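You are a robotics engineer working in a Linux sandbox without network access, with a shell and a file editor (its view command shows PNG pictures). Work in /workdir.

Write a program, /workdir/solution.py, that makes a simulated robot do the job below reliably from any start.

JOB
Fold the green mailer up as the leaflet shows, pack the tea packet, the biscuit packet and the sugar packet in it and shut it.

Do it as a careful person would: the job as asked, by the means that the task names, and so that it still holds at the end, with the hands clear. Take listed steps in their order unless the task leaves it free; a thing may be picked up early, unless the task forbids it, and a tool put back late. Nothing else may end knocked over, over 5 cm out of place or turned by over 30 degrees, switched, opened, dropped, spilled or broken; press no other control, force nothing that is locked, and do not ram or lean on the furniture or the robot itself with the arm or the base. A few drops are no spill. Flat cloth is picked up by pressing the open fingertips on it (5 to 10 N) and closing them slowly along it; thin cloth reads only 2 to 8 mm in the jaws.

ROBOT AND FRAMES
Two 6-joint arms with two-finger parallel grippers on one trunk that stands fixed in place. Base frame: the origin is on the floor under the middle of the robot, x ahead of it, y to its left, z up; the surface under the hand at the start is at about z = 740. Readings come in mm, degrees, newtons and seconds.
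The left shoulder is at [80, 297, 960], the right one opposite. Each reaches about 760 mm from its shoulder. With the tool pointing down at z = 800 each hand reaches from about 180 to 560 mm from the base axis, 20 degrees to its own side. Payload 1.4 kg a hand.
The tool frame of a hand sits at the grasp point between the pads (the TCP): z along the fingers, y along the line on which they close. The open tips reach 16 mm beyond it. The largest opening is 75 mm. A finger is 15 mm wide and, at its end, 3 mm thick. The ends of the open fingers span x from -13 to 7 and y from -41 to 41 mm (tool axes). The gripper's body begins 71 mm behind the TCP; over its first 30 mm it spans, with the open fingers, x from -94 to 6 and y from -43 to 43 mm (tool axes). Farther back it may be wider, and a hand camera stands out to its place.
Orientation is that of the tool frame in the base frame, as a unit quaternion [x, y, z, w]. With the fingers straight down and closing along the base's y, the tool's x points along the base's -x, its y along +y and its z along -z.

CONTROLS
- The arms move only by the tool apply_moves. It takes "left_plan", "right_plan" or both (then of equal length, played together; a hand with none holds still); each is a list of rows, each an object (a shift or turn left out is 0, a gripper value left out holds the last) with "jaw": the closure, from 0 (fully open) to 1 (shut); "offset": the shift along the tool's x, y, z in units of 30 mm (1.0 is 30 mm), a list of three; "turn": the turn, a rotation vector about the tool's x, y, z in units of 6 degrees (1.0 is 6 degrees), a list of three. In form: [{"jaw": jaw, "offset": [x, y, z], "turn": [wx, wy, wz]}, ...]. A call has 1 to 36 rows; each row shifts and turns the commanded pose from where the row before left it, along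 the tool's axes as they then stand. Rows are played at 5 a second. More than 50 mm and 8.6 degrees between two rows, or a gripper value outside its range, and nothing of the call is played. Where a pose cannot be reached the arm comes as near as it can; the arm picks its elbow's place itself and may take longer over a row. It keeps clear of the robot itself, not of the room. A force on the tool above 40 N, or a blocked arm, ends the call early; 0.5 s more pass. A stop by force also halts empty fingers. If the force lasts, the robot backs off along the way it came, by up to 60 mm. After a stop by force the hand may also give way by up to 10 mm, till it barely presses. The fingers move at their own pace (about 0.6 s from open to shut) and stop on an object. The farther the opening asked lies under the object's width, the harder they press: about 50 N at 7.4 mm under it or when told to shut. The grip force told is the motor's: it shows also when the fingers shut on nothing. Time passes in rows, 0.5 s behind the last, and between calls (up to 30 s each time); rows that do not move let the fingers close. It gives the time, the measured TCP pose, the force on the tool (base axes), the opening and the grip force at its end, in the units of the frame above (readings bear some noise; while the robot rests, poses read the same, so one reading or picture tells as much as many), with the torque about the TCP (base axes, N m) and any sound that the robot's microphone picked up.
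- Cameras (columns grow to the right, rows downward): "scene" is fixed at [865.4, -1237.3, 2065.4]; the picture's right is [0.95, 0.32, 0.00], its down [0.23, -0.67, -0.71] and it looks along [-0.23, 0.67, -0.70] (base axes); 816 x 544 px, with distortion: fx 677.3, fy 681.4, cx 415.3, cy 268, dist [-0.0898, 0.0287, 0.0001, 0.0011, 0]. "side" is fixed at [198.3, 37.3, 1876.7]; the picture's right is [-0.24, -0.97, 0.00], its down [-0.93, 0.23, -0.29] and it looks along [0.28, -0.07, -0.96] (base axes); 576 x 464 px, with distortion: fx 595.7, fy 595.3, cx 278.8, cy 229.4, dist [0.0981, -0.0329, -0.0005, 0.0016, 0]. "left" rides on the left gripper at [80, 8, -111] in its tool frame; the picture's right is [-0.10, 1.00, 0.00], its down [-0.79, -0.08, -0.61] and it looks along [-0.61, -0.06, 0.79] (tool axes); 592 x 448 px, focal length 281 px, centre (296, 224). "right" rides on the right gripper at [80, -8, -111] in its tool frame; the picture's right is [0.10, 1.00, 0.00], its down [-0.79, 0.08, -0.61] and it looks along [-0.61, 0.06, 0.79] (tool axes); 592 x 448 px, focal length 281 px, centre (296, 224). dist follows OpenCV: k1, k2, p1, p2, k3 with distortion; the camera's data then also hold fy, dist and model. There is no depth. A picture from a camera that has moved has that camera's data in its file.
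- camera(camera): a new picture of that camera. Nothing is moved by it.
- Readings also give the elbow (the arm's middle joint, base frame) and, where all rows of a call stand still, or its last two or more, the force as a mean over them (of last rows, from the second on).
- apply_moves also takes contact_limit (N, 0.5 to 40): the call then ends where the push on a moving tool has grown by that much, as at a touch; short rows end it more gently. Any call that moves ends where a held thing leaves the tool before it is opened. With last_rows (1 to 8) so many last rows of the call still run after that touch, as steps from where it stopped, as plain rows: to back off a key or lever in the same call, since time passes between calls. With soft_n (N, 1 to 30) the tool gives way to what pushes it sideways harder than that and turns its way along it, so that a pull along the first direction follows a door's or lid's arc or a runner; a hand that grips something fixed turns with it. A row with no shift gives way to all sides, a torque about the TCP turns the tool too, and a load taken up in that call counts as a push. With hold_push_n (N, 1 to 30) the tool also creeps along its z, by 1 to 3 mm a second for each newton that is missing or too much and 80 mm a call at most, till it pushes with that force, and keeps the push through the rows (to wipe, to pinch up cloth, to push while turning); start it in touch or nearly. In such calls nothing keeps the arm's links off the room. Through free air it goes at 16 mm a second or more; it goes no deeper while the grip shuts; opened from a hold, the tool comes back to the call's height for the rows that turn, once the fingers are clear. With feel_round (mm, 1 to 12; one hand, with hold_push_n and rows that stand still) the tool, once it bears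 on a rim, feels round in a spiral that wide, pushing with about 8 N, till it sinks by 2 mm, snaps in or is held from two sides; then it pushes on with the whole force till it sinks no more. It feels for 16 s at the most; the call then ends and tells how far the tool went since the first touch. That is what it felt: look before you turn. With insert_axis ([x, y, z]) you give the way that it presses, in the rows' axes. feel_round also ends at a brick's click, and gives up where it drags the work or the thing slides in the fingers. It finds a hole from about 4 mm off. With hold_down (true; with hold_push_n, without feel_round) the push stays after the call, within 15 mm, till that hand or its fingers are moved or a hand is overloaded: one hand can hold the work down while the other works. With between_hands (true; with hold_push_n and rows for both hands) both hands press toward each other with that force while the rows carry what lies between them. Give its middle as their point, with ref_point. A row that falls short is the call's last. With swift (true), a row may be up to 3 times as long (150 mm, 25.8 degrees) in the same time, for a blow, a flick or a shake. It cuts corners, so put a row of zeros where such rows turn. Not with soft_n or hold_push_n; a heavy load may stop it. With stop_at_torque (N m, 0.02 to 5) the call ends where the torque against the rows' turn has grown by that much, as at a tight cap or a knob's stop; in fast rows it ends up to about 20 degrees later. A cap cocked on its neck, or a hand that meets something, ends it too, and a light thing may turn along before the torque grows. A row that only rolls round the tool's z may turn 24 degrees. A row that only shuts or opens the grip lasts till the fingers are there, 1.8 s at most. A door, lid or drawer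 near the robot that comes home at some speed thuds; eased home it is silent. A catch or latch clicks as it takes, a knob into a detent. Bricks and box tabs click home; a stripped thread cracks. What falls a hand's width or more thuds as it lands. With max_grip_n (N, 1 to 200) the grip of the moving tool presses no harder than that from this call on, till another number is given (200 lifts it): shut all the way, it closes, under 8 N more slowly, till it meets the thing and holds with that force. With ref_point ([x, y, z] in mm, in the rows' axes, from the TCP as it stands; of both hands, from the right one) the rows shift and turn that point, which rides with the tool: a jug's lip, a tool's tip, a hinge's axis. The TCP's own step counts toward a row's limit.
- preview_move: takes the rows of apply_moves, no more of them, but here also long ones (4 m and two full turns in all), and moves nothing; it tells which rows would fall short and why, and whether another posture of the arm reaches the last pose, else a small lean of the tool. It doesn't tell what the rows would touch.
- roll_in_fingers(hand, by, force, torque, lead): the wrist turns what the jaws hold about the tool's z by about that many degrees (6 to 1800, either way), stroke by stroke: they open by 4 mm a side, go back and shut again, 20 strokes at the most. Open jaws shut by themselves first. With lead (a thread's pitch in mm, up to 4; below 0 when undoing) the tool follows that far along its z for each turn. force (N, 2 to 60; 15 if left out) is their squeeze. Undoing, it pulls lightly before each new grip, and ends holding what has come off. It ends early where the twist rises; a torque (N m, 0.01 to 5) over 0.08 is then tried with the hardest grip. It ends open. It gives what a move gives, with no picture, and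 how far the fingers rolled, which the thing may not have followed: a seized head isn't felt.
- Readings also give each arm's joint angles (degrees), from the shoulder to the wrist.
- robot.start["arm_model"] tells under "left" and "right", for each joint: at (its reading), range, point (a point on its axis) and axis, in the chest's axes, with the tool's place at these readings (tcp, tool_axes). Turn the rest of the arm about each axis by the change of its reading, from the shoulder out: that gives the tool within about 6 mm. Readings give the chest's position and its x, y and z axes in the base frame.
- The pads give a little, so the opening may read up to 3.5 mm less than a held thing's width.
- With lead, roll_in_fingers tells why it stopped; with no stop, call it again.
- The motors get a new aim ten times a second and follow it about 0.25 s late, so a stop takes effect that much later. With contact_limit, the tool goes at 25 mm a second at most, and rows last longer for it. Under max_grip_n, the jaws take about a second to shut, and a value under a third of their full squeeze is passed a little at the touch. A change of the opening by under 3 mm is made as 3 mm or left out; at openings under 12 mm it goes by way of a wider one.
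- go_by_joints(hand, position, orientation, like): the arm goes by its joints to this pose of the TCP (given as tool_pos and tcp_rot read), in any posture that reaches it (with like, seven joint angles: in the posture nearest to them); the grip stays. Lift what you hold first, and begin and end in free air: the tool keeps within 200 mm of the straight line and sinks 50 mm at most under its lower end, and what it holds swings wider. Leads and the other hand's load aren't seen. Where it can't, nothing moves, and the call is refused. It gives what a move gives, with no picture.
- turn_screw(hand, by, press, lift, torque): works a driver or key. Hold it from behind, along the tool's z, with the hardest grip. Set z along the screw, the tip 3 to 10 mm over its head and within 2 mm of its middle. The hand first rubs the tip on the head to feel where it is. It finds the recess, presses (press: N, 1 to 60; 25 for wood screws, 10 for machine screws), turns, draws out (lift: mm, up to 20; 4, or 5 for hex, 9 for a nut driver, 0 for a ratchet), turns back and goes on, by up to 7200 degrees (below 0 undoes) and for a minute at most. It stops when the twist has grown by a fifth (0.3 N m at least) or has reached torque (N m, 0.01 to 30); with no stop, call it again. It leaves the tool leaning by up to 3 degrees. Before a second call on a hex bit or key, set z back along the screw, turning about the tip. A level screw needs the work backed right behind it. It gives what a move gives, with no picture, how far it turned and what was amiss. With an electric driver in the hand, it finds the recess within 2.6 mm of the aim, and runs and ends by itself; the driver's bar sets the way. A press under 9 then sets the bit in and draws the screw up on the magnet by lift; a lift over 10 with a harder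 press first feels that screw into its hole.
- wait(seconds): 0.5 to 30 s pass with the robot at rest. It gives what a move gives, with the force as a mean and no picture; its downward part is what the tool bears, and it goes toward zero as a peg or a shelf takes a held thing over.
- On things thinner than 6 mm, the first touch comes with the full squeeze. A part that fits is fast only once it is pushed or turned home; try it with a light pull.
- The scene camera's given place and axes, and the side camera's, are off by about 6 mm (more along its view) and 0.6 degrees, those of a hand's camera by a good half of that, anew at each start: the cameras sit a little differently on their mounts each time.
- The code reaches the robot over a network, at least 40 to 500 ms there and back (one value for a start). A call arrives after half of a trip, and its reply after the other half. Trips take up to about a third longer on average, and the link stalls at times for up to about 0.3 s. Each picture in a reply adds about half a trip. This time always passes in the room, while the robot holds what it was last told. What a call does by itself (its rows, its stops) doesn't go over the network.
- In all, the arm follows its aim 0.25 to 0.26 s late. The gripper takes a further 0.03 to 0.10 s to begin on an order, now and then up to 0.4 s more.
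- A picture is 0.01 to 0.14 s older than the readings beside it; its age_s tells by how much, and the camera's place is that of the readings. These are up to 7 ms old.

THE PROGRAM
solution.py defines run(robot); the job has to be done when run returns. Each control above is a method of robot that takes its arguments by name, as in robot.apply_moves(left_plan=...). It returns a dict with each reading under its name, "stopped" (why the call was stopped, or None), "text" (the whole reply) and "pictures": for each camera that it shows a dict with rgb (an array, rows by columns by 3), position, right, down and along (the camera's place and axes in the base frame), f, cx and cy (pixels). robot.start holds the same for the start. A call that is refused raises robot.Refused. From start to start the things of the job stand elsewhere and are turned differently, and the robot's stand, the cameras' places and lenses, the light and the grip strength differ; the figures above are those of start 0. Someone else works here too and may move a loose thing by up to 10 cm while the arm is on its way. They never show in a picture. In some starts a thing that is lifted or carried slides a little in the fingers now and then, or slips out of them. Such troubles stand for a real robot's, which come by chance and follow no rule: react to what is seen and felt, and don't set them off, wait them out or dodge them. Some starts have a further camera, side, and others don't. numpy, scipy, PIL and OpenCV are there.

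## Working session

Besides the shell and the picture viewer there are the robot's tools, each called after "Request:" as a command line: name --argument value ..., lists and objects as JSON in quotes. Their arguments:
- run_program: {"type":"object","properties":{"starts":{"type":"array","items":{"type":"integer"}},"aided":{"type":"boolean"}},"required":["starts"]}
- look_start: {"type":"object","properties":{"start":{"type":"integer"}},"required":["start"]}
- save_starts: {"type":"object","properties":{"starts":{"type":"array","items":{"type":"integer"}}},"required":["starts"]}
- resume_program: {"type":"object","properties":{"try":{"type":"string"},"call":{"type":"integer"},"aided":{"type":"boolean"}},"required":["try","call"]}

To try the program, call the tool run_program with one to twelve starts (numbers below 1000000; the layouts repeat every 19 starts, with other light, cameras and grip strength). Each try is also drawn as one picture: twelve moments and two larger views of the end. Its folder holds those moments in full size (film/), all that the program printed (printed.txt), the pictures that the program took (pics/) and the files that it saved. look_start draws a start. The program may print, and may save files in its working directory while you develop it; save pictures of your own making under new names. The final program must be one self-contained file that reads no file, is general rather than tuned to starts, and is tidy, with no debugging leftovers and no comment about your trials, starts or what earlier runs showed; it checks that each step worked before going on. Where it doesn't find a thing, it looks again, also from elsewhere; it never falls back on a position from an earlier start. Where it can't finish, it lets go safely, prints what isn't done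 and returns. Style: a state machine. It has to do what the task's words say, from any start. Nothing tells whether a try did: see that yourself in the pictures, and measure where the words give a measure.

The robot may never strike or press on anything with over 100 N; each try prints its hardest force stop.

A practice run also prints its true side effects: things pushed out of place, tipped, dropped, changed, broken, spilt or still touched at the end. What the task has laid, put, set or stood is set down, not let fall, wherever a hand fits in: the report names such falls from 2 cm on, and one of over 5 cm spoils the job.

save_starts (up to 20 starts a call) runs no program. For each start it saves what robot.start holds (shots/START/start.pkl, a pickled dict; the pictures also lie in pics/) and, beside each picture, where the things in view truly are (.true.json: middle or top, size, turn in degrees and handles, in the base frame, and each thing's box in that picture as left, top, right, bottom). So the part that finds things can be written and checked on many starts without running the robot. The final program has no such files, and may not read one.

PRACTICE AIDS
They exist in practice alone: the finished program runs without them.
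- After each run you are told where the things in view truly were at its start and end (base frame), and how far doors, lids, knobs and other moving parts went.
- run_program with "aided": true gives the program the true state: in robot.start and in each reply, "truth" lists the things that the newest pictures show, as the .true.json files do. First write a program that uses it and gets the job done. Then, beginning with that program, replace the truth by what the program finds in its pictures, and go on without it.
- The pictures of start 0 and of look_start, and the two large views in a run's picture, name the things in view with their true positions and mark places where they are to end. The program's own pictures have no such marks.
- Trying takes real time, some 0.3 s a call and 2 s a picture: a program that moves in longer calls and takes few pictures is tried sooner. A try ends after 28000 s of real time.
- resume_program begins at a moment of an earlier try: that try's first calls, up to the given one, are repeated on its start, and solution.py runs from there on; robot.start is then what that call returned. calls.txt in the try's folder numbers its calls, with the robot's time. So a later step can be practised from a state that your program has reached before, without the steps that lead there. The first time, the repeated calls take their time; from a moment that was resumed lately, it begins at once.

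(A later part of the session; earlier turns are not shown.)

```bash
cd /workdir; wc -l src/*.py; cat src/a_base.py
```

```text
  255 src/a_base.py
  390 src/b_vision.py
  348 src/c_motion.py
  169 src/d_packets.py
  449 src/e_folding.py
  240 src/f_machine.py
 1851 total
"""Folds the green mailer from its flat blank, packs the three packets in it and shuts it.

Units are mm, degrees and newtons. The mailer's own frame has its origin under the middle of the floor,
X to the right, Y toward the lid and Z up. Motions are written for the right hand and mirrored for the left.
"""
from collections import namedtuple

import cv2
import numpy as np
from scipy.linalg import block_diag
from scipy.optimize import least_squares
from scipy.spatial.transform import Rotation

L, R = HANDS = ('left', 'right')
OTHER = {L: R, R: L}
SIDE = {L: 1, R: -1}
TABLE = 740.0
NONE = np.zeros(3)
UP = np.array([0, 0, 1.0])


# ---------------------------------------------------------------- geometry

def cs(degrees):
    return np.cos(np.radians(degrees))


def sn(degrees):
    return np.sin(np.radians(degrees))


def norm(v):
    return np.linalg.norm(v, axis=-1)


def wrap(degrees, period=360):
    return (degrees + period / 2) % period - period / 2


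def turned(vector):
    """The rotation matrix of a rotation vector in degrees."""
    return cv2.Rodrigues(np.radians(np.asarray(vector, float)))[0]


def turn_between(a, b):
    """The rotation vector, in a's axes and in degrees, that turns a into b."""
    return np.degrees(Rotation.from_matrix(a.T @ b).as_rotvec())


def rx(degrees):
    return turned([degrees, 0, 0])


def ry(degrees):
    return turned([0, degrees, 0])


def rz(degrees):
    return turned([0, 0, degrees])


# ---------------------------------------------------------------- kinematics of an arm

UPPER_ARM, FOREARM, FOREARM_BEND, WRIST = 264.0, 252.3, 13.75, 73.9
WRIST_TO_TCP = np.array([44.0, 0, 166.4])
LOWEST = np.array([-148, -88, 2, -88, 2, -118.0])
HIGHEST = np.array([173, 118, 175, 88, 178, 118.0])
TIP = np.array([0.5, 0, 15.0])
GIVE = np.degrees(1 / np.array([80, 80, 80, 20, 17, 10.0]))  # degrees per N m, in the joints' servos
FLEX = np.array([0.04, 0.04, 0.11, 0.42, 0.2, 0.8])          # degrees per N m, behind the encoders
STICK = np.array([0.38, 0.35, 0.3, 0.6, 0.65, 0.6])          # degrees by which friction holds a joint back
RUB = np.array([0.115, 0.115, 0.115, 0.4, 0.8, 0.8])         # the same per N m of load
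DRAG = np.array([0, 0, 0, 0.6, 0.1, 0.3])                    # share of a row by which a moving joint trails
JOINTS, BASE, LENS_SHIFT, LENS_TURN = slice(0, 6), slice(6, 9), slice(9, 12), slice(12, 15)  # an arm's errors
ARM_SPREAD = np.array([0.7, 1, 0.7, 2.2, 1.5, 2.2, 12, 12, 6, 4, 4, 4, 0.5, 0.5, 0.5])

Chain = namedtuple('Chain', 'p R pivots axes')


def shoulder(hand):
    return np.array([60.0, 300.0 * SIDE[hand], 960.0])


def forward(hand, q):
    """The TCP's pose, and a point on each joint's axis with that axis."""
    side = SIDE[hand]
    base = rz(-side * q[0])
    upper, fore, wrist = (base @ ry(a) for a in np.cumsum(q[1:4]))
    first = shoulder(hand) + base @ [20, 0, 0]
    elbow = first + upper @ [0, 0, UPPER_ARM]
    bend = elbow + fore @ [-FOREARM * sn(FOREARM_BEND), 0, FOREARM * cs(FOREARM_BEND)]
    centre = bend + wrist @ [0, 0, WRIST]
    axes = wrist @ rx(-side * (q[4] - 90)) @ rz(-side * q[5])
    return Chain(centre + axes @ WRIST_TO_TCP, axes, np.array([shoulder(hand), first, elbow, bend, centre, centre]),
                 np.array([-side * UP, base[:, 1], base[:, 1], base[:, 1], -side * wrist[:, 0], -side * axes[:, 2]]))


def inverse(hand, p, axes):
    """The joint angles for a TCP pose, and the degrees left to the nearest limit (below 0: out of reach)."""
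    side = SIDE[hand]
    centre = p - axes @ WRIST_TO_TCP - shoulder(hand)
    bearing = np.degrees(np.arctan2(centre[1], centre[0]))
    local = rz(-bearing) @ axes
    pitch = np.degrees(np.arctan2(local[0, 2], local[2, 2])) % 360
    swing = -np.degrees(np.arcsin(np.clip(local[1, 2], -1, 1)))
    rest = (ry(pitch) @ rx(swing)).T @ local
    out, high = np.hypot(*centre[:2]) - 20 - WRIST * sn(pitch), centre[2] - WRIST * cs(pitch)
    stretch = (out ** 2 + high ** 2 - UPPER_ARM ** 2 - FOREARM ** 2) / (2 * UPPER_ARM * FOREARM)
    elbow = np.degrees(np.arccos(np.clip(stretch, -1, 1)))
    lift = np.degrees(np.arctan2(out, high) - np.arctan2(FOREARM * sn(elbow), UPPER_ARM + FOREARM * cs(elbow)))
    q = np.array([-side * bearing, lift, elbow + FOREARM_BEND, pitch - lift - elbow - FOREARM_BEND,
                  90 - side * swing, -side * np.degrees(np.arctan2(rest[1, 0], rest[0, 0]))])
    return q, min((q - LOWEST).min(), (HIGHEST - q).min(), elbow - 15 - 100 * max(0, stretch - 1))


def moments(chain, point, force):
    """The torque (N m) about each joint of a force at a point."""
    return (np.cross(point - chain.pivots, force) * chain.axes).sum(-1) / 1000


def arm_weight(chain):
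    """The torque (N m) of the links' weight about each joint."""
    pivots = chain.pivots
    centres = np.array([pivots[1:3].mean(0), pivots[2:4].mean(0), pivots[3], pivots[4], chain.p + chain.R @ [-30, 0, -110]])
    borne = np.array([1.2, 0.8, 0.5, 0.4, 1.0])[:, None] * (np.arange(6) <= np.array([1, 2, 2, 3, 5])[:, None])
    return (borne * moments(chain, centres[:, None], -9.8 * UP)).sum(0)


def true_chain(hand, q, errors, force=NONE):
    """The arm as it truly stands at these readings, given its errors and the force that the fingertips exert."""
    chain = forward(hand, q)
    chain = forward(hand, q + errors[JOINTS] + FLEX * (arm_weight(chain) - moments(chain, fingertip(chain), force)))
    return chain._replace(p=chain.p + errors[BASE], pivots=chain.pivots + errors[BASE])


# ---------------------------------------------------------------- aims

Aim = namedtuple('Aim', 'p R w force')  # TCP pose, opening, and the force that the fingertips are to exert


def tool(tilt, azimuth, roll):
    """Tool axes: fingers down, rolled, leant toward -X by tilt, and that lean swung about Z."""
    return rz(azimuth) @ ry(tilt) @ rz(roll) @ np.diag([1.0, -1, -1])


def axes_of(attitude):
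    return tool(*attitude) if np.ndim(attitude) == 1 else attitude


def fingertip(aim):
    return aim.p + aim.R @ TIP


def blend(a, b, share):
    axes = a.R @ turned(turn_between(a.R, b.R) * share)
    tip = fingertip(a) + (fingertip(b) - fingertip(a)) * share
    return Aim(tip - axes @ TIP, axes, a.w + (b.w - a.w) * share, a.force + (b.force - a.force) * share)


def raised(aim, height):
    return aim._replace(p=aim.p + height * UP, force=NONE)


def clearance(attitude, opening=0, finger=0, toward=-UP):
    """How far the fingers' ends stand out in a direction beyond the point that is aimed."""
    across = (0, 2 * finger) if finger and opening > 5 else (-opening / 2 - 2, opening / 2 + 2)
    return max(axes_of(attitude) @ ([x, y, 16] - TIP) @ toward for x in (-4.5, 6.5) for y in across)


class Frame:
    """A place in the room. Its aims are mirrored in X for the left hand."""

    def __init__(self, origin, axes):
        self.origin, self.axes = np.array(origin, float), axes

    @property
    def yaw(self):
        return np.degrees(np.arctan2(self.axes[1, 0], self.axes[0, 0]))

    def to_room(self, xyz):
        return self.origin + np.asarray(xyz, float) @ self.axes.T

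    def from_room(self, point):
        return (point - self.origin) @ self.axes

    def aim(self, hand, xyz, attitude, opening=0, force=NONE, finger=0):
        """Puts the point between the fingertips, or with finger (1 or -1) the tip of one finger, at xyz."""
        flip = -SIDE[hand]
        mirror = self.axes @ np.diag([flip, 1.0, 1])
        axes = mirror @ axes_of(attitude) @ np.diag([1.0, flip, 1])
        point = TIP + [0, flip * finger * opening / 2, 0]
        return Aim(self.origin + mirror @ xyz - axes @ point, axes, opening, mirror @ force)

    def tip_of(self, hand, aim, finger=0):
        flip = -SIDE[hand]
        return self.from_room(aim.p + aim.R @ (TIP + [0, flip * finger * aim.w / 2, 0])) * [flip, 1, 1]


def on_table(x, y, yaw):
    return Frame([x, y, TABLE], rz(yaw))


ROOM = on_table(0, 0, -90)


# ---------------------------------------------------------------- the mailer and the packets

CARD = 3.0
Panel = namedtuple('Panel', 'parent pivot axis outline')


def cut_blank():
    """The panels as they lie in the flat blank, each with the crease that joins it to its parent."""
    def whole(half):
        return np.array(half + [(-x, y) for x, y in half[::-1]], float)

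    panels = {
        'floor': Panel(None, None, None, whole([(93.3, -59), (93.3, 59)])),
        'front': Panel('floor', (0, -59), (-1, 0), whole([(90, -131), (90, -59)])),
        'back': Panel('floor', (0, 59), (1, 0), whole([(90, 59), (90, 132)])),
        'lid': Panel('back', (0, 132), (1, 0), whole([(82, 132), (82, 246.5)])),
        'tuck': Panel('lid', (0, 246.5), (1, 0),
                      whole([(77, 246.5), (77, 294), (75.5, 301.5), (71, 308), (64.5, 312.5), (57, 314)]))}
    sides = (
        ('outer', 'floor', [(93.3, -60), (166.5, -60), (166.5, 60), (93.3, 60)]),
        ('rim', 'outer', [(166.5, -56), (173, -56), (173, 56), (166.5, 56)]),
        ('inner', 'rim', [(173, -56), (245, -53.5), (245, 53.5), (173, 56)]),
        ('front ear', 'front', [(90, -129), (119.5, -128), (144, -114.5), (144, -68), (139, -63), (90, -62.5)]),
        ('back ear', 'back', [(90, 62.5), (139, 63), (144, 68), (144, 114.5), (119.5, 128), (90, 129)]),
        ('wing', 'lid', [(82, 135), (92, 137), (101, 140.5), (112, 146.5), (122, 154), (131, 163.5), (146, 183),
                         (146, 217.5), (82, 240)]))
    for hand in HANDS:
        flip = -SIDE[hand]
        for name, parent, outline in sides:
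            panels[f'{hand} {name}'] = Panel(parent if parent in panels else f'{hand} {parent}',
                                             (flip * outline[0][0], 0), (0, -flip),
                                             np.array(outline, float)[::flip] * [flip, 1])
    return panels


PANELS = cut_blank()
CREASES = list(PANELS)[1:]
PACKETS = {'tea': (92, 54, 17), 'biscuit': (88, 48, 16), 'sugar': (72, 38, 16)}


def fold(angles, box=Frame(NONE, np.eye(3))):
    """For each panel, the frame that takes its points from the flat blank to where these crease angles put them."""
    frames = {'floor': box}
    for name in CREASES:
        panel, angle = PANELS[name], angles.get(name, 0)
        frames[name] = parent = frames[panel.parent]
        if angle:
            turn, pivot = turned(angle * np.array([*panel.axis, 0])), np.array([*panel.pivot, CARD / 2])
            frames[name] = Frame(parent.to_room(pivot - turn @ pivot), parent.axes @ turn)
    return frames
```

```bash
cd /workdir; cat src/b_vision.py
```

```text
# ---------------------------------------------------------------- pictures

LENS_AXES = np.array([[0.0975, 0.9952, 0], [-0.7870, 0.0771, -0.6122], [-0.6093, 0.0597, 0.7907]]).T
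FINGER_SECTIONS = ((16, -4.5, 2), (-11, -28, 9), (-32, -48, 20), (-58, -92, 27))  # z, lowest x, thickness


def mount(hand):
    """The hand camera's nominal place and axes in the tool frame."""
    mirror = np.diag([1.0, -SIDE[hand], 1])
    return np.array([80.3, 8 * SIDE[hand], -111.4]), mirror @ LENS_AXES @ np.diag([-SIDE[hand], 1.0, 1])


def corners(xs, ys, zs):
    return np.array([(x, y, z) for x in xs for y in ys for z in zs], float)


def fill(image, points, value):
    hull = cv2.convexHull(np.round(np.clip(points, -5000, 5000) * 16).astype(np.int32))
    cv2.fillConvexPoly(image, hull, value, shift=4)


class View:
    """A picture with its colour maps and the camera's place."""

    def __init__(self, picture, hand=None, opening=0):
        self.picture, self.hand = picture, hand
        self.eye = np.array(picture['position'], float)
        self.axes = Rotation.from_matrix(np.array([picture[k] for k in ('right', 'down', 'along')]).T).as_matrix()
        self.rgb = cv2.GaussianBlur(np.asarray(picture['rgb'], np.float32), (0, 0), 0.7)
        self.excess, self.total = self.rgb[..., 1] - self.rgb[..., 0], self.rgb.sum(2) + 20
        self.free = np.zeros(self.total.shape, np.uint8)
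        self.free[2:-2, 2:-2] = 1
        if hand:
            place, axes = mount(hand)
            gripper = Frame(self.eye - self.axes @ axes.T @ place, self.axes @ axes.T)
            self.q = inverse(hand, gripper.origin, gripper.axes)[0]
            self.mask_gripper(gripper, opening)
        green = (self.excess > 0.06 * self.total) & (self.rgb[..., 1] > self.rgb[..., 2])
        self.votes = (np.where(green, 1, np.where(self.total > 170, -1, -0.3)) * self.free)[::2, ::2].astype(np.float32)

    def mask_gripper(self, gripper, opening):
        hidden = np.zeros_like(self.free)
        fill(hidden, self.project(gripper.to_room(corners((-94, 6), (-52, 52), (-58, -85)))), 1)
        for side in (1, -1):
            finger = [corners((x, 6.5), (side * opening / 2, side * (opening / 2 + thick)), (z,))
                      for z, x, thick in FINGER_SECTIONS]
            fill(hidden, self.project(gripper.to_room(np.vstack(finger))), 1)
        self.free[cv2.dilate(hidden, cv2.getStructuringElement(cv2.MORPH_ELLIPSE, (29, 29))) > 0] = 0

    def correct(self, errors):
        """Places a hand camera, given the errors of its arm and its mount."""
        self.chain = true_chain(self.hand, self.q, errors)
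        place, axes = mount(self.hand)
        self.eye = self.chain.p + self.chain.R @ (place + errors[LENS_SHIFT])
        self.axes = self.chain.R @ turned(errors[LENS_TURN]) @ axes

    def project(self, points):
        local = (points - self.eye) @ self.axes
        xy = local[..., :2] / np.maximum(local[..., 2:], 1)
        if self.picture.get('dist') is not None:
            square = np.minimum((xy ** 2).sum(-1, keepdims=True), 1)
            xy = xy * (1 + self.picture['dist'][0] * square + self.picture['dist'][1] * square ** 2)
        f = self.picture['f']
        return xy * [f, self.picture.get('fy', f)] + [self.picture['cx'], self.picture['cy']]

    def at_height(self, pixel, z):
        """Where a pixel's ray meets a level plane."""
        ray = self.axes @ [*(pixel - [self.picture['cx'], self.picture['cy']]), self.picture['f']]
        return self.eye + ray * (z - self.eye[2]) / min(ray[2], -1e-3)

    @staticmethod
    def sample(image, pixels):
        pixels = pixels.astype(np.float32).reshape(len(pixels), -1, 2)
        return cv2.remap(image, pixels[..., 0], pixels[..., 1], cv2.INTER_LINEAR) if len(pixels) else pixels[..., 0]


# ---------------------------------------------------------------- the mailer's edges in a picture

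EDGE_STEP = 5.0


def edge_tables():
    """Points along all panels' outlines with their outward normals, and each panel's sides as half planes."""
    points, normals, owners = [], [], []
    planes = np.zeros((len(PANELS), 12, 3))
    planes[..., 2] = -1e3
    for index, panel in enumerate(PANELS.values()):
        for k, (a, b) in enumerate(zip(panel.outline, np.roll(panel.outline, -1, 0))):
            normal, count = np.array([b[1] - a[1], a[0] - b[0]]) / norm(b - a), max(1, round(norm(b - a) / EDGE_STEP))
            planes[index, k] = *normal, -normal @ a
            points += [[*(a + (b - a) * (i + 0.5) / count), 0] for i in range(count)]
            normals += [[*normal, 0]] * count
            owners += [index] * count
    beyond = np.array(points) + 0.3 * np.array(normals) + UP
    within = (planes @ beyond.T < 0).all(1)
    return np.array(points), np.array(normals), np.array(owners), np.where(within.any(0), within.argmax(0), -1), planes


def hangs_on(name, crease):
    return name is not None and (name == crease or hangs_on(PANELS[name].parent, crease))


EDGE_POINT, EDGE_NORMAL, EDGE_OWNER, EDGE_NEIGHBOUR, PANEL_SIDES = edge_tables()
MOVED_BY = np.array([[hangs_on(name, crease) for crease in CREASES] for name in PANELS])
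Edges = namedtuple('Edges', 'point pixel across owner clear size')


class Shape:
    """The mailer at a place with given crease angles."""

    def __init__(self, box, angles):
        self.frames = fold(angles, box)
        self.origins = np.array([frame.origin for frame in self.frames.values()])
        self.axes = np.array([frame.axes for frame in self.frames.values()])

    def crossings(self, eye, points, margin):
        """For each panel and point, where the ray to the point (at 1) crosses that panel."""
        start = ((eye - self.origins)[:, None] @ self.axes)
        ray = (points - eye) @ self.axes
        along = (CARD / 2 - start[..., 2]) / (ray[..., 2] + 1e-9)
        hit = start + along[..., None] * ray
        hit[..., 2] = 1
        return np.where((PANEL_SIDES @ hit.transpose(0, 2, 1) < margin).all(1) & (along > 0), along, np.inf)

    def distance(self, points):
        """How far each point is from the nearest card."""
        local = (points - self.origins[:, None]) @ self.axes
        off_plane = np.abs(local[..., 2] - CARD / 2)
        local[..., 2] = 1
        return np.hypot(off_plane, (PANEL_SIDES @ local.transpose(0, 2, 1)).max(1).clip(0)).min(0) - CARD / 2

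    def edges(self, view):
        """The visible borders of the faces; clear ones have the room or a brown cut edge beside them."""
        axes, origins = self.axes[EDGE_OWNER], self.origins[EDGE_OWNER]
        upper = ((view.eye - origins) * axes[..., 2]).sum(1) > CARD / 2
        point = origins + (axes @ (EDGE_POINT + np.outer(upper * CARD, UP))[..., None])[..., 0]
        outward = (axes @ EDGE_NORMAL[..., None])[..., 0]
        pixel = view.project(point)
        tangent = view.project(point + np.cross(axes[..., 2], outward)) - pixel
        across = tangent[:, ::-1] * [1, -1] / (norm(tangent)[:, None] + 1e-9)
        spread = ((view.project(point + outward) - pixel) * across).sum(1)
        across *= np.sign(spread)[:, None]
        cut_width = ((view.project(point - axes[..., 2] * np.where(upper, CARD, -CARD)[:, None]) - pixel) * across).sum(1)
        creased = EDGE_NEIGHBOUR >= 0
        level = creased & ((self.axes[EDGE_NEIGHBOUR, :, 2] * axes[..., 2]).sum(1) > cs(35))
        keep = np.flatnonzero(~level & (np.abs(spread) > 0.08) & (view.sample(view.free, pixel)[:, 0] > 0))
        pixel_out = (outward / np.maximum(np.abs(spread), 0.3)[:, None])[keep]
        ahead = self.crossings(view.eye, point[keep] - 2 * pixel_out, 1.5)
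        beside = self.crossings(view.eye, point[keep] + 4.5 * pixel_out, 0.5)
        ahead[EDGE_OWNER[keep], np.arange(len(keep))] = np.inf
        alone = np.isinf(beside).all(0)
        seen = (ahead.min(0) > 1) & (alone | creased[keep] | (beside.min(0) > 1.02) | (cut_width[keep] > 1))
        clear = (alone | (~creased & (cut_width > 1))[keep])[seen]
        keep = keep[seen]
        return Edges(point[keep], pixel[keep], across[keep], EDGE_OWNER[keep], clear, norm(tangent[keep]) * EDGE_STEP)

    def overlap(self, view):
        """Green pixels less other pixels within the silhouette."""
        mask = np.zeros(view.votes.shape, np.uint8)
        for name, frame in self.frames.items():
            outline = PANELS[name].outline
            fill(mask, view.project(frame.to_room(np.c_[outline, np.full(len(outline), CARD / 2)])) / 2, 1)
        return 4 * cv2.mean(view.votes, mask)[0] * cv2.countNonZero(mask)

    def support(self, view, reach):
        """Pixels of border that the picture confirms, less those that it denies."""
        edges = self.edges(view)
        strength = match(view, edges, reach)[1]
        return (edges.size * np.where(edges.clear, strength - 0.45, 0.6 * (strength - 0.35))).sum()


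def match(view, edges, reach):
    """For each edge point, the offset (pixels) to the best border within reach and its strength from 0 to 1."""
    steps = np.arange(-int(reach) - 4, int(reach) + 5.0)
    pixels = edges.pixel[:, None] + steps[:, None] * edges.across[:, None]
    excess, total = view.sample(view.excess, pixels), view.sample(view.total, pixels)

    def at(profile, shift):
        return profile[:, 3 + shift:len(steps) - 3 + shift]

    chroma = excess / np.maximum(total, 1)
    inner = np.maximum(at(chroma, -2), at(chroma, -3))
    outer = np.minimum.reduce([at(chroma, k) for k in (1, 2, 3)])
    fall = (at(excess, -1) - at(excess, 1)) / np.maximum(at(excess, -3), 10) * (outer < 0.6 * inner)
    shade = np.abs(np.log(np.maximum(at(total, 1), 1) / np.maximum(at(total, -1), 1))) * (outer > 0.05)
    response = np.maximum(fall / 0.45, shade / 0.16 * ~edges.clear[:, None]) * (inner > 0.065)
    before, here, after = response[:, :-2], response[:, 1:-1], response[:, 2:]
    offsets = steps[4:-4] + 0.5 * (before - after) / np.minimum(before - 2 * here + after, -1e-6)
    strength = np.minimum(here, 1) * (here >= before) * (here >= after) * (view.sample(view.free, pixels)[:, 4:-4] > 0)
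    strength *= np.exp(-0.5 * (np.clip(offsets, -99, 99) / reach) ** 2)
    best = np.arange(len(strength)), strength.argmax(1)
    return np.clip(offsets[best], -reach - 1, reach + 1), strength[best]


# ---------------------------------------------------------------- estimating the mailer's state and the arms' errors

POSTURE_SPREAD = np.array([0.05, 0.06, 0.06, 0.17, 0.2, 0.17])  # joint errors that differ for each picture
EDGE_NOISE = 1.6


def twists(pivots, axes):
    """Per degree about each axis, the velocity of the point at the origin and the angular velocity."""
    spin = np.radians(axes)
    return np.hstack([np.cross(pivots, spin), spin])


def shifts(axes):
    return np.hstack([axes, np.zeros_like(axes)])


def first_knowledge(hand):
    """The inverse covariance of an arm's errors. They nearly cancel at the TCP in the middle of the working area."""
    chain = forward(hand, inverse(hand, *ROOM.aim(hand, (200, 370, 130), (0, 0, 0))[:2])[0])
    at_tcp = np.hstack([np.radians(np.cross(chain.axes, chain.p - chain.pivots)).T, np.eye(3), np.zeros((3, 6))])
    return np.diag(ARM_SPREAD ** -2.0) + at_tcp.T @ at_tcp / 4 ** 2


class Tracker:
    """What is known of the mailer's place and creases, and of the errors in the arms and their cameras."""

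    def __init__(self):
        self.errors = np.zeros((len(HANDS), len(ARM_SPREAD)))
        self.knowledge = block_diag(*map(first_knowledge, HANDS))
        self.box = None
        self.angles = dict.fromkeys(CREASES, 0.0)
        self.doubt = dict.fromkeys(CREASES, 0.0)
        self.confirmed = 0.0

    def place(self, view):
        if view.hand:
            view.correct(self.errors[HANDS.index(view.hand)])
        return view

    def search(self, views, starts, step):
        """Slides and turns the mailer from each starting place till its silhouette covers the most green."""
        def climb(box, step):
            def score(frame):
                shape = Shape(frame, self.angles)
                return sum(shape.overlap(view) for view in views)

            best = score(box)
            while step > 2:
                middle = box.to_room([0, 40, 0])
                trials = [Frame(middle + shift + rz(turn) @ (box.origin - middle), rz(turn) @ box.axes)
                          for shift, turn in (((s * step * x, s * step * y, 0), s * step * t / 3)
                                              for x, y, t in np.eye(3) for s in (1, -1))]
                scores = [score(trial) for trial in trials]
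                if max(scores) > best:
                    best, box = max(scores), trials[int(np.argmax(scores))]
                else:
                    step /= 2
            return best, box

        self.box = max((climb(box, step) for box in starts), key=lambda result: result[0])[1]

    def refine(self, views, reaches, spreads, tipping=0.15):
        """Fits the model's edges to the pictures. Gives the arms' errors and what is then known of them."""
        sizes = [len(ARM_SPREAD)] * 2 + [6, len(CREASES)] + [6] * len(views)
        left, right, body, creases, *postures = np.split(np.arange(sum(sizes)), np.cumsum(sizes)[:-1])
        spread = np.concatenate([[30, 30, 0.4, tipping, tipping, 10], [spreads.get(name, 0.3) for name in CREASES],
                                 np.tile(POSTURE_SPREAD, len(views))])
        prior, x = block_diag(self.knowledge, np.diag(spread ** -2.0)), np.zeros(sum(sizes))
        level, angles = on_table(*self.box.origin[:2], self.box.yaw), np.array(list(self.angles.values()))
        for reach in reaches:
            shape, normal, gradient, found, expected = Shape(self.box, self.angles), prior.copy(), -prior @ x, 0, 0
            for view, posture in zip(views, postures):
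                arm = left if view.hand == L else right
                view.correct(self.errors.ravel()[arm] + x[arm] + np.r_[x[posture], np.zeros(9)])
                edges = shape.edges(view)
                offset, strength = match(view, edges, reach)
                rows = np.zeros((len(offset), len(x)))
                rows[:, np.r_[arm, body, creases]] = self.sensitivity(view, shape, edges)
                rows[:, posture] = rows[:, arm[JOINTS]]
                weight = (strength > 0.35) * strength * np.where(edges.clear, 1, 0.35) / EDGE_NOISE ** 2
                weight /= 1 + (offset / (0.4 * reach)) ** 2
                normal += rows.T @ (rows * weight[:, None])
                gradient += rows.T @ (weight * offset)
                found += (edges.clear & (strength > 0.5)).sum()
                expected += edges.clear.sum()
            covariance = np.linalg.inv(normal)
            x += covariance @ gradient
            self.box = Frame(level.origin + x[body[:3]], turned(x[body[3:]]) @ level.axes)
            self.angles = dict(zip(CREASES, angles + x[creases]))
        self.doubt = dict(zip(CREASES, np.sqrt(np.diag(covariance))[creases]))
        self.confirmed = found / max(expected, 40)
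        return self.errors + x[np.array([left, right])], np.linalg.inv(covariance[:body[0], :body[0]])

    @staticmethod
    def sensitivity(view, shape, edges):
        """How far each edge point moves across its edge per unit of each arm error and each mailer variable."""
        slope = np.stack([((view.project(edges.point + 0.1 * axis) - edges.pixel) * edges.across).sum(1) / 0.1
                          for axis in np.eye(3)], 1)
        wrench = np.hstack([slope, np.cross(edges.point, slope)])
        chain, frames = view.chain, [shape.frames[name] for name in CREASES]
        arm = np.vstack([twists(chain.pivots, chain.axes), shifts(np.eye(3)), shifts(chain.R.T),
                         twists(view.eye, chain.R.T)])
        body = np.vstack([shifts(np.eye(3)), twists(shape.origins[0], np.eye(3))])
        hinges = twists([frame.to_room([*PANELS[name].pivot, CARD / 2]) for name, frame in zip(CREASES, frames)],
                        [frame.axes @ [*PANELS[name].axis, 0] for name, frame in zip(CREASES, frames)])
        return np.hstack([-wrench @ arm.T, wrench @ body.T, wrench @ hinges.T * MOVED_BY[edges.owner]])

    def find_blank(self, views):
        """Looks for the flat blank anywhere on the table. Tells whether its outline was found."""
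        points = np.array([view.at_height(2.0 * pixel[::-1], TABLE) for view in views
                           for pixel in np.argwhere(view.votes > 0)[::23]]).reshape(-1, 3)
        points = points[(np.abs(points[:, :2] - [420, 0]) < [330, 450]).all(1)]
        if len(points) < 30:
            return False
        middle = np.median(points, 0)
        self.search(views, [Frame(middle - rz(yaw) @ [0, 70, 0], rz(yaw)) for yaw in range(0, 360, 45)], 40)
        return True

    def follow(self, views, choices):
        """Finds the mailer near where it was. Each of the choices lists angles that some creases may now have."""
        def score(angles):
            shape = Shape(self.box, {**self.angles, **angles})
            return sum(shape.support(view, 3) + 0.15 * shape.overlap(view) for view in views)

        spreads = {name: 5 if abs(angle) > 8 else 2 for name, angle in self.angles.items()}
        loose = {**spreads, **{name: 15 for options in choices for name in options[0]}}
        self.search(views, [self.box], 12)
        self.refine(views, (14, 10, 7, 5, 4), loose)
        for reaches in ((8, 6, 4, 3), (4, 3, 2, 2)):
            for options in choices:
                self.angles.update(max([{}] + options, key=score))
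            self.refine(views, reaches, spreads)

    def calibrate(self, views):
        """Learns the arms' errors from pictures of the flat blank."""
        self.errors, self.knowledge = self.refine(views, (30, 22, 16, 12, 8, 6, 4, 3, 2, 2), {})


# ---------------------------------------------------------------- finding packets

WRAPPERS = {'tea': (47, 10, 0.55), 'biscuit': (4, 13, 0.45), 'sugar': (219, 25, 0.2)}  # hue, its range, saturation
Packet = namedtuple('Packet', 'centre yaw misfit')


def packet_corners(name, centre, yaw):
    half = np.array(PACKETS[name]) / 2
    return corners(*zip(-half, half)) @ rz(yaw).T + centre


def coloured(view, name):
    hue, saturation, value = cv2.split(cv2.cvtColor(view.rgb / 255, cv2.COLOR_RGB2HSV))
    middle, span, least = WRAPPERS[name]
    return ((np.abs(wrap(hue - middle)) < span) & (saturation > least) & (value > 0.1)) * view.free


def outside(hull_points, pixels):
    """Signed distance of pixels from the convex hull of some points."""
    hull = hull_points[cv2.convexHull(hull_points.astype(np.float32), returnPoints=False)[:, 0]]
    side = np.roll(hull, -1, 0) - hull
    normal = side[:, ::-1] * [1, -1] / (norm(side)[:, None] + 1e-9)
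    return (pixels @ normal.T - (hull * normal).sum(1)).max(1)


def find_packet(view, name, floor=TABLE):
    """The packet that lies flat at this height, from the outline of its coloured wrapper, or None."""
    mask = coloured(view, name)
    count, labels = cv2.connectedComponents(cv2.dilate(mask, np.ones((5, 5), np.uint8)))
    sizes = np.bincount(labels[mask > 0], minlength=count)
    z = floor + PACKETS[name][2] / 2
    found = []
    for label in np.argsort(-sizes)[:4]:
        if sizes[label] < 30:
            break
        blob = np.zeros_like(mask)
        fill(blob, np.argwhere((labels == label) & (mask > 0))[:, ::-1], 1)
        border = cv2.findContours(blob, cv2.RETR_EXTERNAL, cv2.CHAIN_APPROX_NONE)[0][0][:, 0].astype(float)
        start = view.at_height(border.mean(0), z)
        if not (100 < start[0] < 850 and abs(start[1]) < 700):
            continue
        border = border[view.sample(cv2.erode(view.free, np.ones((7, 7), np.uint8)), border)[:, 0] > 0]
        if len(border) < 20:
            continue

        def misfit(x):
            return outside(view.project(packet_corners(name, [*x[:2], z], x[2])), border) + 0.5

        best = min((least_squares(misfit, [*start[:2], yaw], loss='soft_l1', max_nfev=25) for yaw in (0, 45, 90, 135)),
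                   key=lambda result: result.cost)
        outline = view.project(packet_corners(name, [*best.x[:2], z], best.x[2]))
        area = cv2.contourArea(cv2.convexHull(outline.astype(np.float32)))
        error = np.abs(best.fun).mean() * norm(start - view.eye) / view.picture['f']
        if blob.sum() > 0.7 * area and error < 2.5:
            found.append(Packet(np.array([*best.x[:2], z]), best.x[2], error))
    return min(found, key=lambda packet: packet.misfit, default=None)
```

```bash
cd /workdir; cat src/c_motion.py
```

```text
# ---------------------------------------------------------------- moving the arms

class Halt(Exception):
    """A motion ended early, or a check within a step failed."""


class GiveUp(Exception):
    """The job cannot be finished."""


class Arm:
    """Turns true fingertip aims into commands, allowing for joint offsets, sag, softness and friction."""

    def __init__(self, hand, readings):
        self.hand = hand
        self.errors, self.lead = np.zeros(len(ARM_SPREAD)), np.zeros(6)
        self.read(readings)
        self.sent = Aim(*self.reported, self.w, NONE)
        self.goal = self.here()

    def read(self, readings):
        self.q = np.delete(np.array(readings[f'{self.hand}_joint angles'], float), 2)
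        self.w = readings[f'{self.hand}_grip_width']
        self.reported = (np.array(readings[f'{self.hand}_tool_pos'], float),
                         Rotation.from_quat(readings[f'{self.hand}_tcp_rot']).as_matrix())

    def here(self, force=NONE):
        return Aim(*true_chain(self.hand, self.q, self.errors, force)[:2], self.w, force)

    def plan(self, aim):
        """The joint readings at which the fingertips are at the aim, and the torques that its force takes."""
        q = inverse(self.hand, aim.p - self.errors[BASE], aim.R)[0]
        chain = forward(self.hand, q)
        torque = moments(chain, fingertip(chain), aim.force)
        return q - self.errors[JOINTS] + FLEX * (torque - arm_weight(chain)), torque

    def friction(self, q, torque, lead):
        weight = arm_weight(forward(self.hand, q))
        return lead * (STICK + RUB * np.abs(weight - torque)) + [0, 0.2 - 0.03 * weight[1], -0.1, 0, 0, 0]

    def commands(self, start, path):
        result = []
        last, load = self.plan(start)
        if not start.force.any():
            last = self.q
        for k, aim in enumerate(path):
            q, torque = self.plan(aim)
            change = q - last + 0.1 * GIVE * (torque - load)
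            moves = np.abs(change) > 0.08
            self.lead = np.where(moves, np.sign(change), self.lead)
            rows = [q + GIVE * torque + DRAG * (q - last)]
            if k == 0:
                rows.insert(0, np.where(moves, last, q) + GIVE * load)
            if k == len(path) - 1:
                rows.append(q + GIVE * torque)
            extra = self.friction(q, torque, self.lead)
            result += [Aim(*forward(self.hand, np.clip(row + extra, LOWEST + 0.5, HIGHEST - 0.5))[:2], aim.w, aim.force)
                       for row in rows]
            last, load = np.where(moves, q, last), np.where(moves, torque, load)
        return result

    def nudge(self):
        """A command that takes up what is left between the fingertips and their goal."""
        missing = self.plan(self.goal)[0] - self.q
        command = inverse(self.hand, self.sent.p, self.sent.R)[0]
        moves = np.abs(missing) > 0.12
        turns = moves & (np.sign(missing) != self.lead)
        full = np.abs(self.friction(self.q, 0, np.sign(missing)))
        reverse = self.q + missing + np.sign(missing) * np.clip(np.abs(command - self.q), 0.6 * full, full)
        self.lead = np.where(moves, np.sign(missing), self.lead)
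        chain = forward(self.hand, np.where(turns, reverse, command + moves * missing))
        return self.sent._replace(p=chain.p, R=chain.R)


def between(a, b, step, turn):
    """Aims from a (left out) to b, at most step mm, turn degrees and 6 N apart."""
    count = int(np.ceil(max(norm(fingertip(b) - fingertip(a)) / step, norm(turn_between(a.R, b.R)) / turn,
                            norm(b.force - a.force) / 6, 1)))
    return [blend(a, b, (k + 1) / count) for k in range(count)]


def row(a, b):
    return {'offset': (a.R.T @ (b.p - a.p) / 30).tolist(), 'turn': (turn_between(a.R, b.R) / 6).tolist(),
            'jaw': float(np.clip(1 - b.w / 75, 0, 1))}


class Body:
    """Both arms."""

    def __init__(self, robot):
        self.robot = robot
        self.arm = {hand: Arm(hand, robot.start) for hand in HANDS}
        self.clicks = 0

    def take(self, reply):
        self.clicks += reply['text'].count('click')
        for arm in self.arm.values():
            arm.read(reply)
        return reply

    def goal(self, hand):
        return self.arm[hand].goal

    def wait(self, seconds):
        self.take(self.robot.wait(seconds=seconds))

    def go(self, hand, way, **settings):
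        self.move({hand: way}, **settings)

    def move(self, ways, step=25, turn=6, hold=0, again=1, **options):
        """Takes each hand through its aims. After a stop by force it goes on once more, then raises Halt."""
        paths, commands = {}, {}
        for hand, way in ways.items():
            arm = self.arm[hand]
            aims = [arm.goal] + ([way] if isinstance(way, Aim) else way)
            paths[hand] = [aim for a, b in zip(aims, aims[1:]) for aim in between(a, b, step, turn)]
            commands[hand] = arm.commands(arm.goal, paths[hand])
            arm.goal = aims[-1]
        why = self.play(commands, hold, options)
        if not why:
            return
        held = {hand: self.goal(hand) for hand in HANDS if hand not in ways}
        self.regain(HANDS)
        if not again or not ('passed its limit' in why or 'left the tool' in why):
            raise Halt(why)
        if held:
            self.move(held, again=0)
        rest = {hand: path[np.argmin([norm(aim.p - self.goal(hand).p) for aim in path]):] for hand, path in paths.items()}
        self.move(rest, step, turn, hold, again - 1, **options)

    def play(self, commands, hold=0, options=None):
        """Sends commanded poses as rows. Gives the reason if they were cut short."""
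        poses = {hand: [self.arm[hand].sent] for hand in commands}
        for k in range(max(map(len, commands.values())) + hold):
            pairs = {hand: (poses[hand][-1], aims[min(k, len(aims) - 1)]) for hand, aims in commands.items()}
            count = int(np.ceil(max(max(norm(b.p - a.p) / 48, norm(turn_between(a.R, b.R)) / 8.4, 1)
                                    for a, b in pairs.values())))
            for hand, (a, b) in pairs.items():
                poses[hand] += [blend(a, b, (i + 1) / count) for i in range(count)]
        for first in range(0, max(map(len, poses.values())) - 1, 36):
            part = {hand: aims[first:first + 37] for hand, aims in poses.items()}
            plans = {f'{hand}_plan': list(map(row, aims, aims[1:])) for hand, aims in part.items()}
            reply = self.take(self.robot.apply_moves(**plans, **(options or {})))
            for hand, aims in part.items():
                self.arm[hand].sent = aims[-1]
            if reply['stopped'] or 'hand out of reach' in reply['text']:
                return reply['stopped'] or 'a pose was out of reach'
        return None

    def regain(self, hands):
        """After a stop the commanded pose is unknown: sets it anew to where each hand stands."""
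        for hand in hands:
            arm = self.arm[hand]
            p, axes = arm.reported
            try:
                self.take(self.robot.go_by_joints(hand=hand, position=(p + 4 * UP).tolist(),
                                                  orientation=Rotation.from_matrix(axes).as_quat().tolist()))
                p = p + 4 * UP
            except self.robot.Refused:
                pass
            arm.sent = Aim(p, axes, arm.sent.w, NONE)
            arm.goal, arm.lead = arm.here()._replace(w=arm.sent.w), np.zeros(6)

    def miss(self, hand):
        """From the fingertips' goal to where they are."""
        arm = self.arm[hand]
        return fingertip(arm.here(arm.goal.force)) - fingertip(arm.goal)

    def settle(self, hand, within=2.0):
        for _ in range(3):
            if not within < norm(self.miss(hand)) < 20:
                break
            if self.play({hand: [self.arm[hand].nudge()]}):
                self.regain(HANDS)
                raise Halt('a hand met something')

    def grip(self, hand, opening, force=200):
        """Sets the opening, waits for the fingers, and gives the opening that they reached."""
        self.go(hand, self.goal(hand)._replace(w=opening), max_grip_n=force)
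        for _ in range(4):
            before = self.arm[hand].w
            self.wait(0.5)
            if abs(self.arm[hand].w - before) < 0.5:
                break
        return self.arm[hand].w

    def rise(self, hand, height):
        """Takes the force off and lifts the fingertips straight up to this height over the table."""
        goal = self.goal(hand)
        self.go(hand, [raised(goal, 0), raised(goal, max(0, TABLE + height - fingertip(goal)[2]))], step=30)

    def sweep(self, hand, ways, step=12, share=0.8):
        """Pushes along ways while the other hand, which holds the mailer, pushes against that."""
        other = OTHER[hand]
        hold = self.goal(other)
        for way in ways:
            count = max(1, int(sum(np.ceil(norm(b.p - a.p) / step) for a, b in zip([self.goal(hand)] + way, way))))
            forces = np.linspace(self.goal(other).force, hold.force * UP - share * way[-1].force * [1, 1, 0], count + 1)
            self.move({hand: way, other: [hold._replace(force=force) for force in forces[1:]]}, step=step)


# ---------------------------------------------------------------- finding a way through free air

# Balls (x, y, z, radius) in the tool frame that cover a finger of the shut hand, and the hand's body and camera.
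FINGER_BALLS = np.array([(1, 1, 12, 5), (-6, 3, -4, 10), (-14, 6, -22, 16), (-10, 10, -45, 17), (-42, 10, -47, 17),
                         (-76, 10, -54, 17)], float)
BODY_BALLS = np.array([(x, y, -80, 27) for x in (-72, -44, -16) for y in (-23, 23)] +
                      [(-44, 0, -125, 31), (-44, 0, -165, 31), (86, 0, -120, 33), (35, 0, -132, 18)], float)
BERTH = 22


def from_trunk(points):
    beyond = points[:, ::2] - [153, 870]
    return norm(beyond.clip(0)) + beyond.max(1).clip(None, 0)


def balls(hand, aim):
    """The centres and radii of balls that cover the hand and forearm, and the degrees left to a joint's limit."""
    q, margin = inverse(hand, aim.p, aim.R)
    chain = forward(hand, q)
    elbow, bend, centre = chain.pivots[2:5]
    finger = FINGER_BALLS + [0, aim.w / 2, 0, 0]
    held = np.vstack([finger, finger * [1, -1, 1, 1], BODY_BALLS])
    arm = np.vstack([np.linspace(elbow, bend, 6)[2:], centre + np.outer((0, 35, 70), SIDE[hand] * chain.axes[4])])
    return np.vstack([aim.p + held[:, :3] @ aim.R.T, arm]), np.r_[held[:, 3], 30, 30, 30, 45, 36, 36, 36], margin


def drawn_back(aim, distance):
    return aim._replace(p=aim.p - distance * aim.R[:, 2], force=NONE)


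def route(hand, start, goal, shape, others):
    """Aims that lead from start to goal round the mailer, the trunk and the other hand's places."""
    rivals = [balls(OTHER[hand], aim)[:2] for aim in others]

    def length(a, b):
        return norm(b.p - a.p)

    def cost(a, b):
        total = length(a, b)
        for aim in between(a, b, 14, 10) if a is not b else ():
            centres, radii, margin = balls(hand, aim)
            gaps = [shape.distance(centres), centres[:, 2] - TABLE - 8, from_trunk(centres) + 8]
            gaps += [(norm(centres[:, None] - places) - sizes).min(1) - 15 for places, sizes in rivals]
            total += ((BERTH - np.r_[(gaps - radii).min(1), 3 * margin]).clip(0) ** 3).sum() / BERTH
        return total

    def stops(aim):
        shifts = [(0, 0, 60), (0, 0, 120), (-60, 0, 60), (-90, 0, 130), (0, 100, 10), (-40, 100, 70), (0, 160, 90)]
        return ([aim, drawn_back(aim, 70), raised(drawn_back(aim, 110), 40)] +
                [aim._replace(p=aim.p + np.array(shift) * [1, SIDE[hand], 1]) for shift in shifts])

    halfway = forward(hand, (inverse(hand, start.p, start.R)[0] + inverse(hand, goal.p, goal.R)[0]) / 2)
    halfway = [raised(Aim(halfway.p, halfway.R, goal.w, NONE), height) for height in (0, 50)]
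    exits = [(cost(start, a), a) for a in stops(start) + halfway]
    entries = [(cost(b, goal), b) for b in stops(goal) + halfway]
    best, way = np.inf, None
    for ends, a, b in sorted(((out + back, a, b) for out, a in exits for back, b in entries),
                             key=lambda option: option[0] + length(*option[1:])):
        if ends + length(a, b) >= best:
            break
        total = ends + cost(a, b)
        if total < best:
            best, way = total, [a] * (a is not start) + [b] * (b is not goal and b is not a) + [goal]
    return way


# ---------------------------------------------------------------- looking

LOOK = (190, 320, 200), (30, -40, -60)
REST = (330, 290, 190), (15, 0, -60)
SURVEY = (((250, 340, 250), (10, -90, 0)), ((330, 430, 230), (25, -90, 0)), ((170, 340, 230), (25, -50, -50)))
CALIBRATION = (((210, 280, 200), (60, -20, -140)), ((160, 400, 90), (50, -90, -40)), ((70, 450, 120), (15, -40, -50)),
               ((140, 440, 120), (15, 10, 10)), ((170, 290, 120), (40, -40, 40)), ((240, 490, 150), (55, -30, 40)),
               ((60, 400, 90), (60, 10, 0)))


def either(name, low, high):
    """The angles that a crease may have, as choices for the tracker."""
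    return [{name: angle} for angle in range(low, high + 1, 4)]


class Job(Body):
    """The arms together with what is known of the things on the table."""

    def __init__(self, robot):
        super().__init__(robot)
        self.tracker = Tracker()
        self.packets = {}
        self.packed = []
        self.expected, self.choices = {}, None
        self.tries = {}

    @property
    def box(self):
        return on_table(*self.tracker.box.origin[:2], self.tracker.box.yaw)

    def angle(self, name):
        return self.tracker.angles[name]

    def attempt(self, what, limit):
        self.tries[what] = self.tries.get(what, 0) + 1
        if self.tries[what] > limit:
            raise GiveUp(f'could not {what}')

    def expect(self, angles=None, *choices):
        """Notes what the coming step should do to the creases, and what else it may do; a look follows the step."""
        self.expected, self.choices = angles or {}, choices

    def fly(self, goals, **settings):
        """Takes the force off, and each hand through free air to its goal."""
        shape, ways = Shape(self.tracker.box or ROOM, self.tracker.angles), {}
        for hand, goal in goals.items():
            start, other = raised(self.goal(hand), 0), self.goal(OTHER[hand])
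            ways[hand] = ([start] * bool(self.goal(hand).force.any()) +
                          route(hand, start, goal, shape, [goals.get(OTHER[hand], other)]))
        self.move(ways, step=40, turn=8, **settings)

    def make_room(self, hand):
        """Takes the other hand out of this hand's way."""
        self.fly({OTHER[hand]: ROOM.aim(OTHER[hand], *REST)})

    def view(self, camera):
        picture = self.robot.camera(camera=camera)['pictures'][camera]
        return self.tracker.place(View(picture, camera, self.arm[camera].w) if camera in HANDS else View(picture))

    def views_from(self, pose, hands=HANDS):
        self.fly({hand: ROOM.aim(hand, *pose) for hand in hands}, hold=2)
        return [self.view(hand) for hand in hands]

    def calibrate(self, views):
        self.tracker.calibrate(views)
        for arm, errors in zip(self.arm.values(), self.tracker.errors):
            arm.errors = errors
            arm.goal = arm.here()._replace(w=arm.goal.w)

    def look(self):
        """Finds the mailer and its creases anew with both hand cameras."""
        self.tracker.angles.update(self.expected)
        for pose in (LOOK, SURVEY[2], SURVEY[0]):
            views = self.views_from(pose)
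            self.tracker.follow(views, self.choices)
            if self.tracker.confirmed > 0.5:
                self.choices = None
                return views
        raise GiveUp('the mailer is not in a shape that can be recognised')
```

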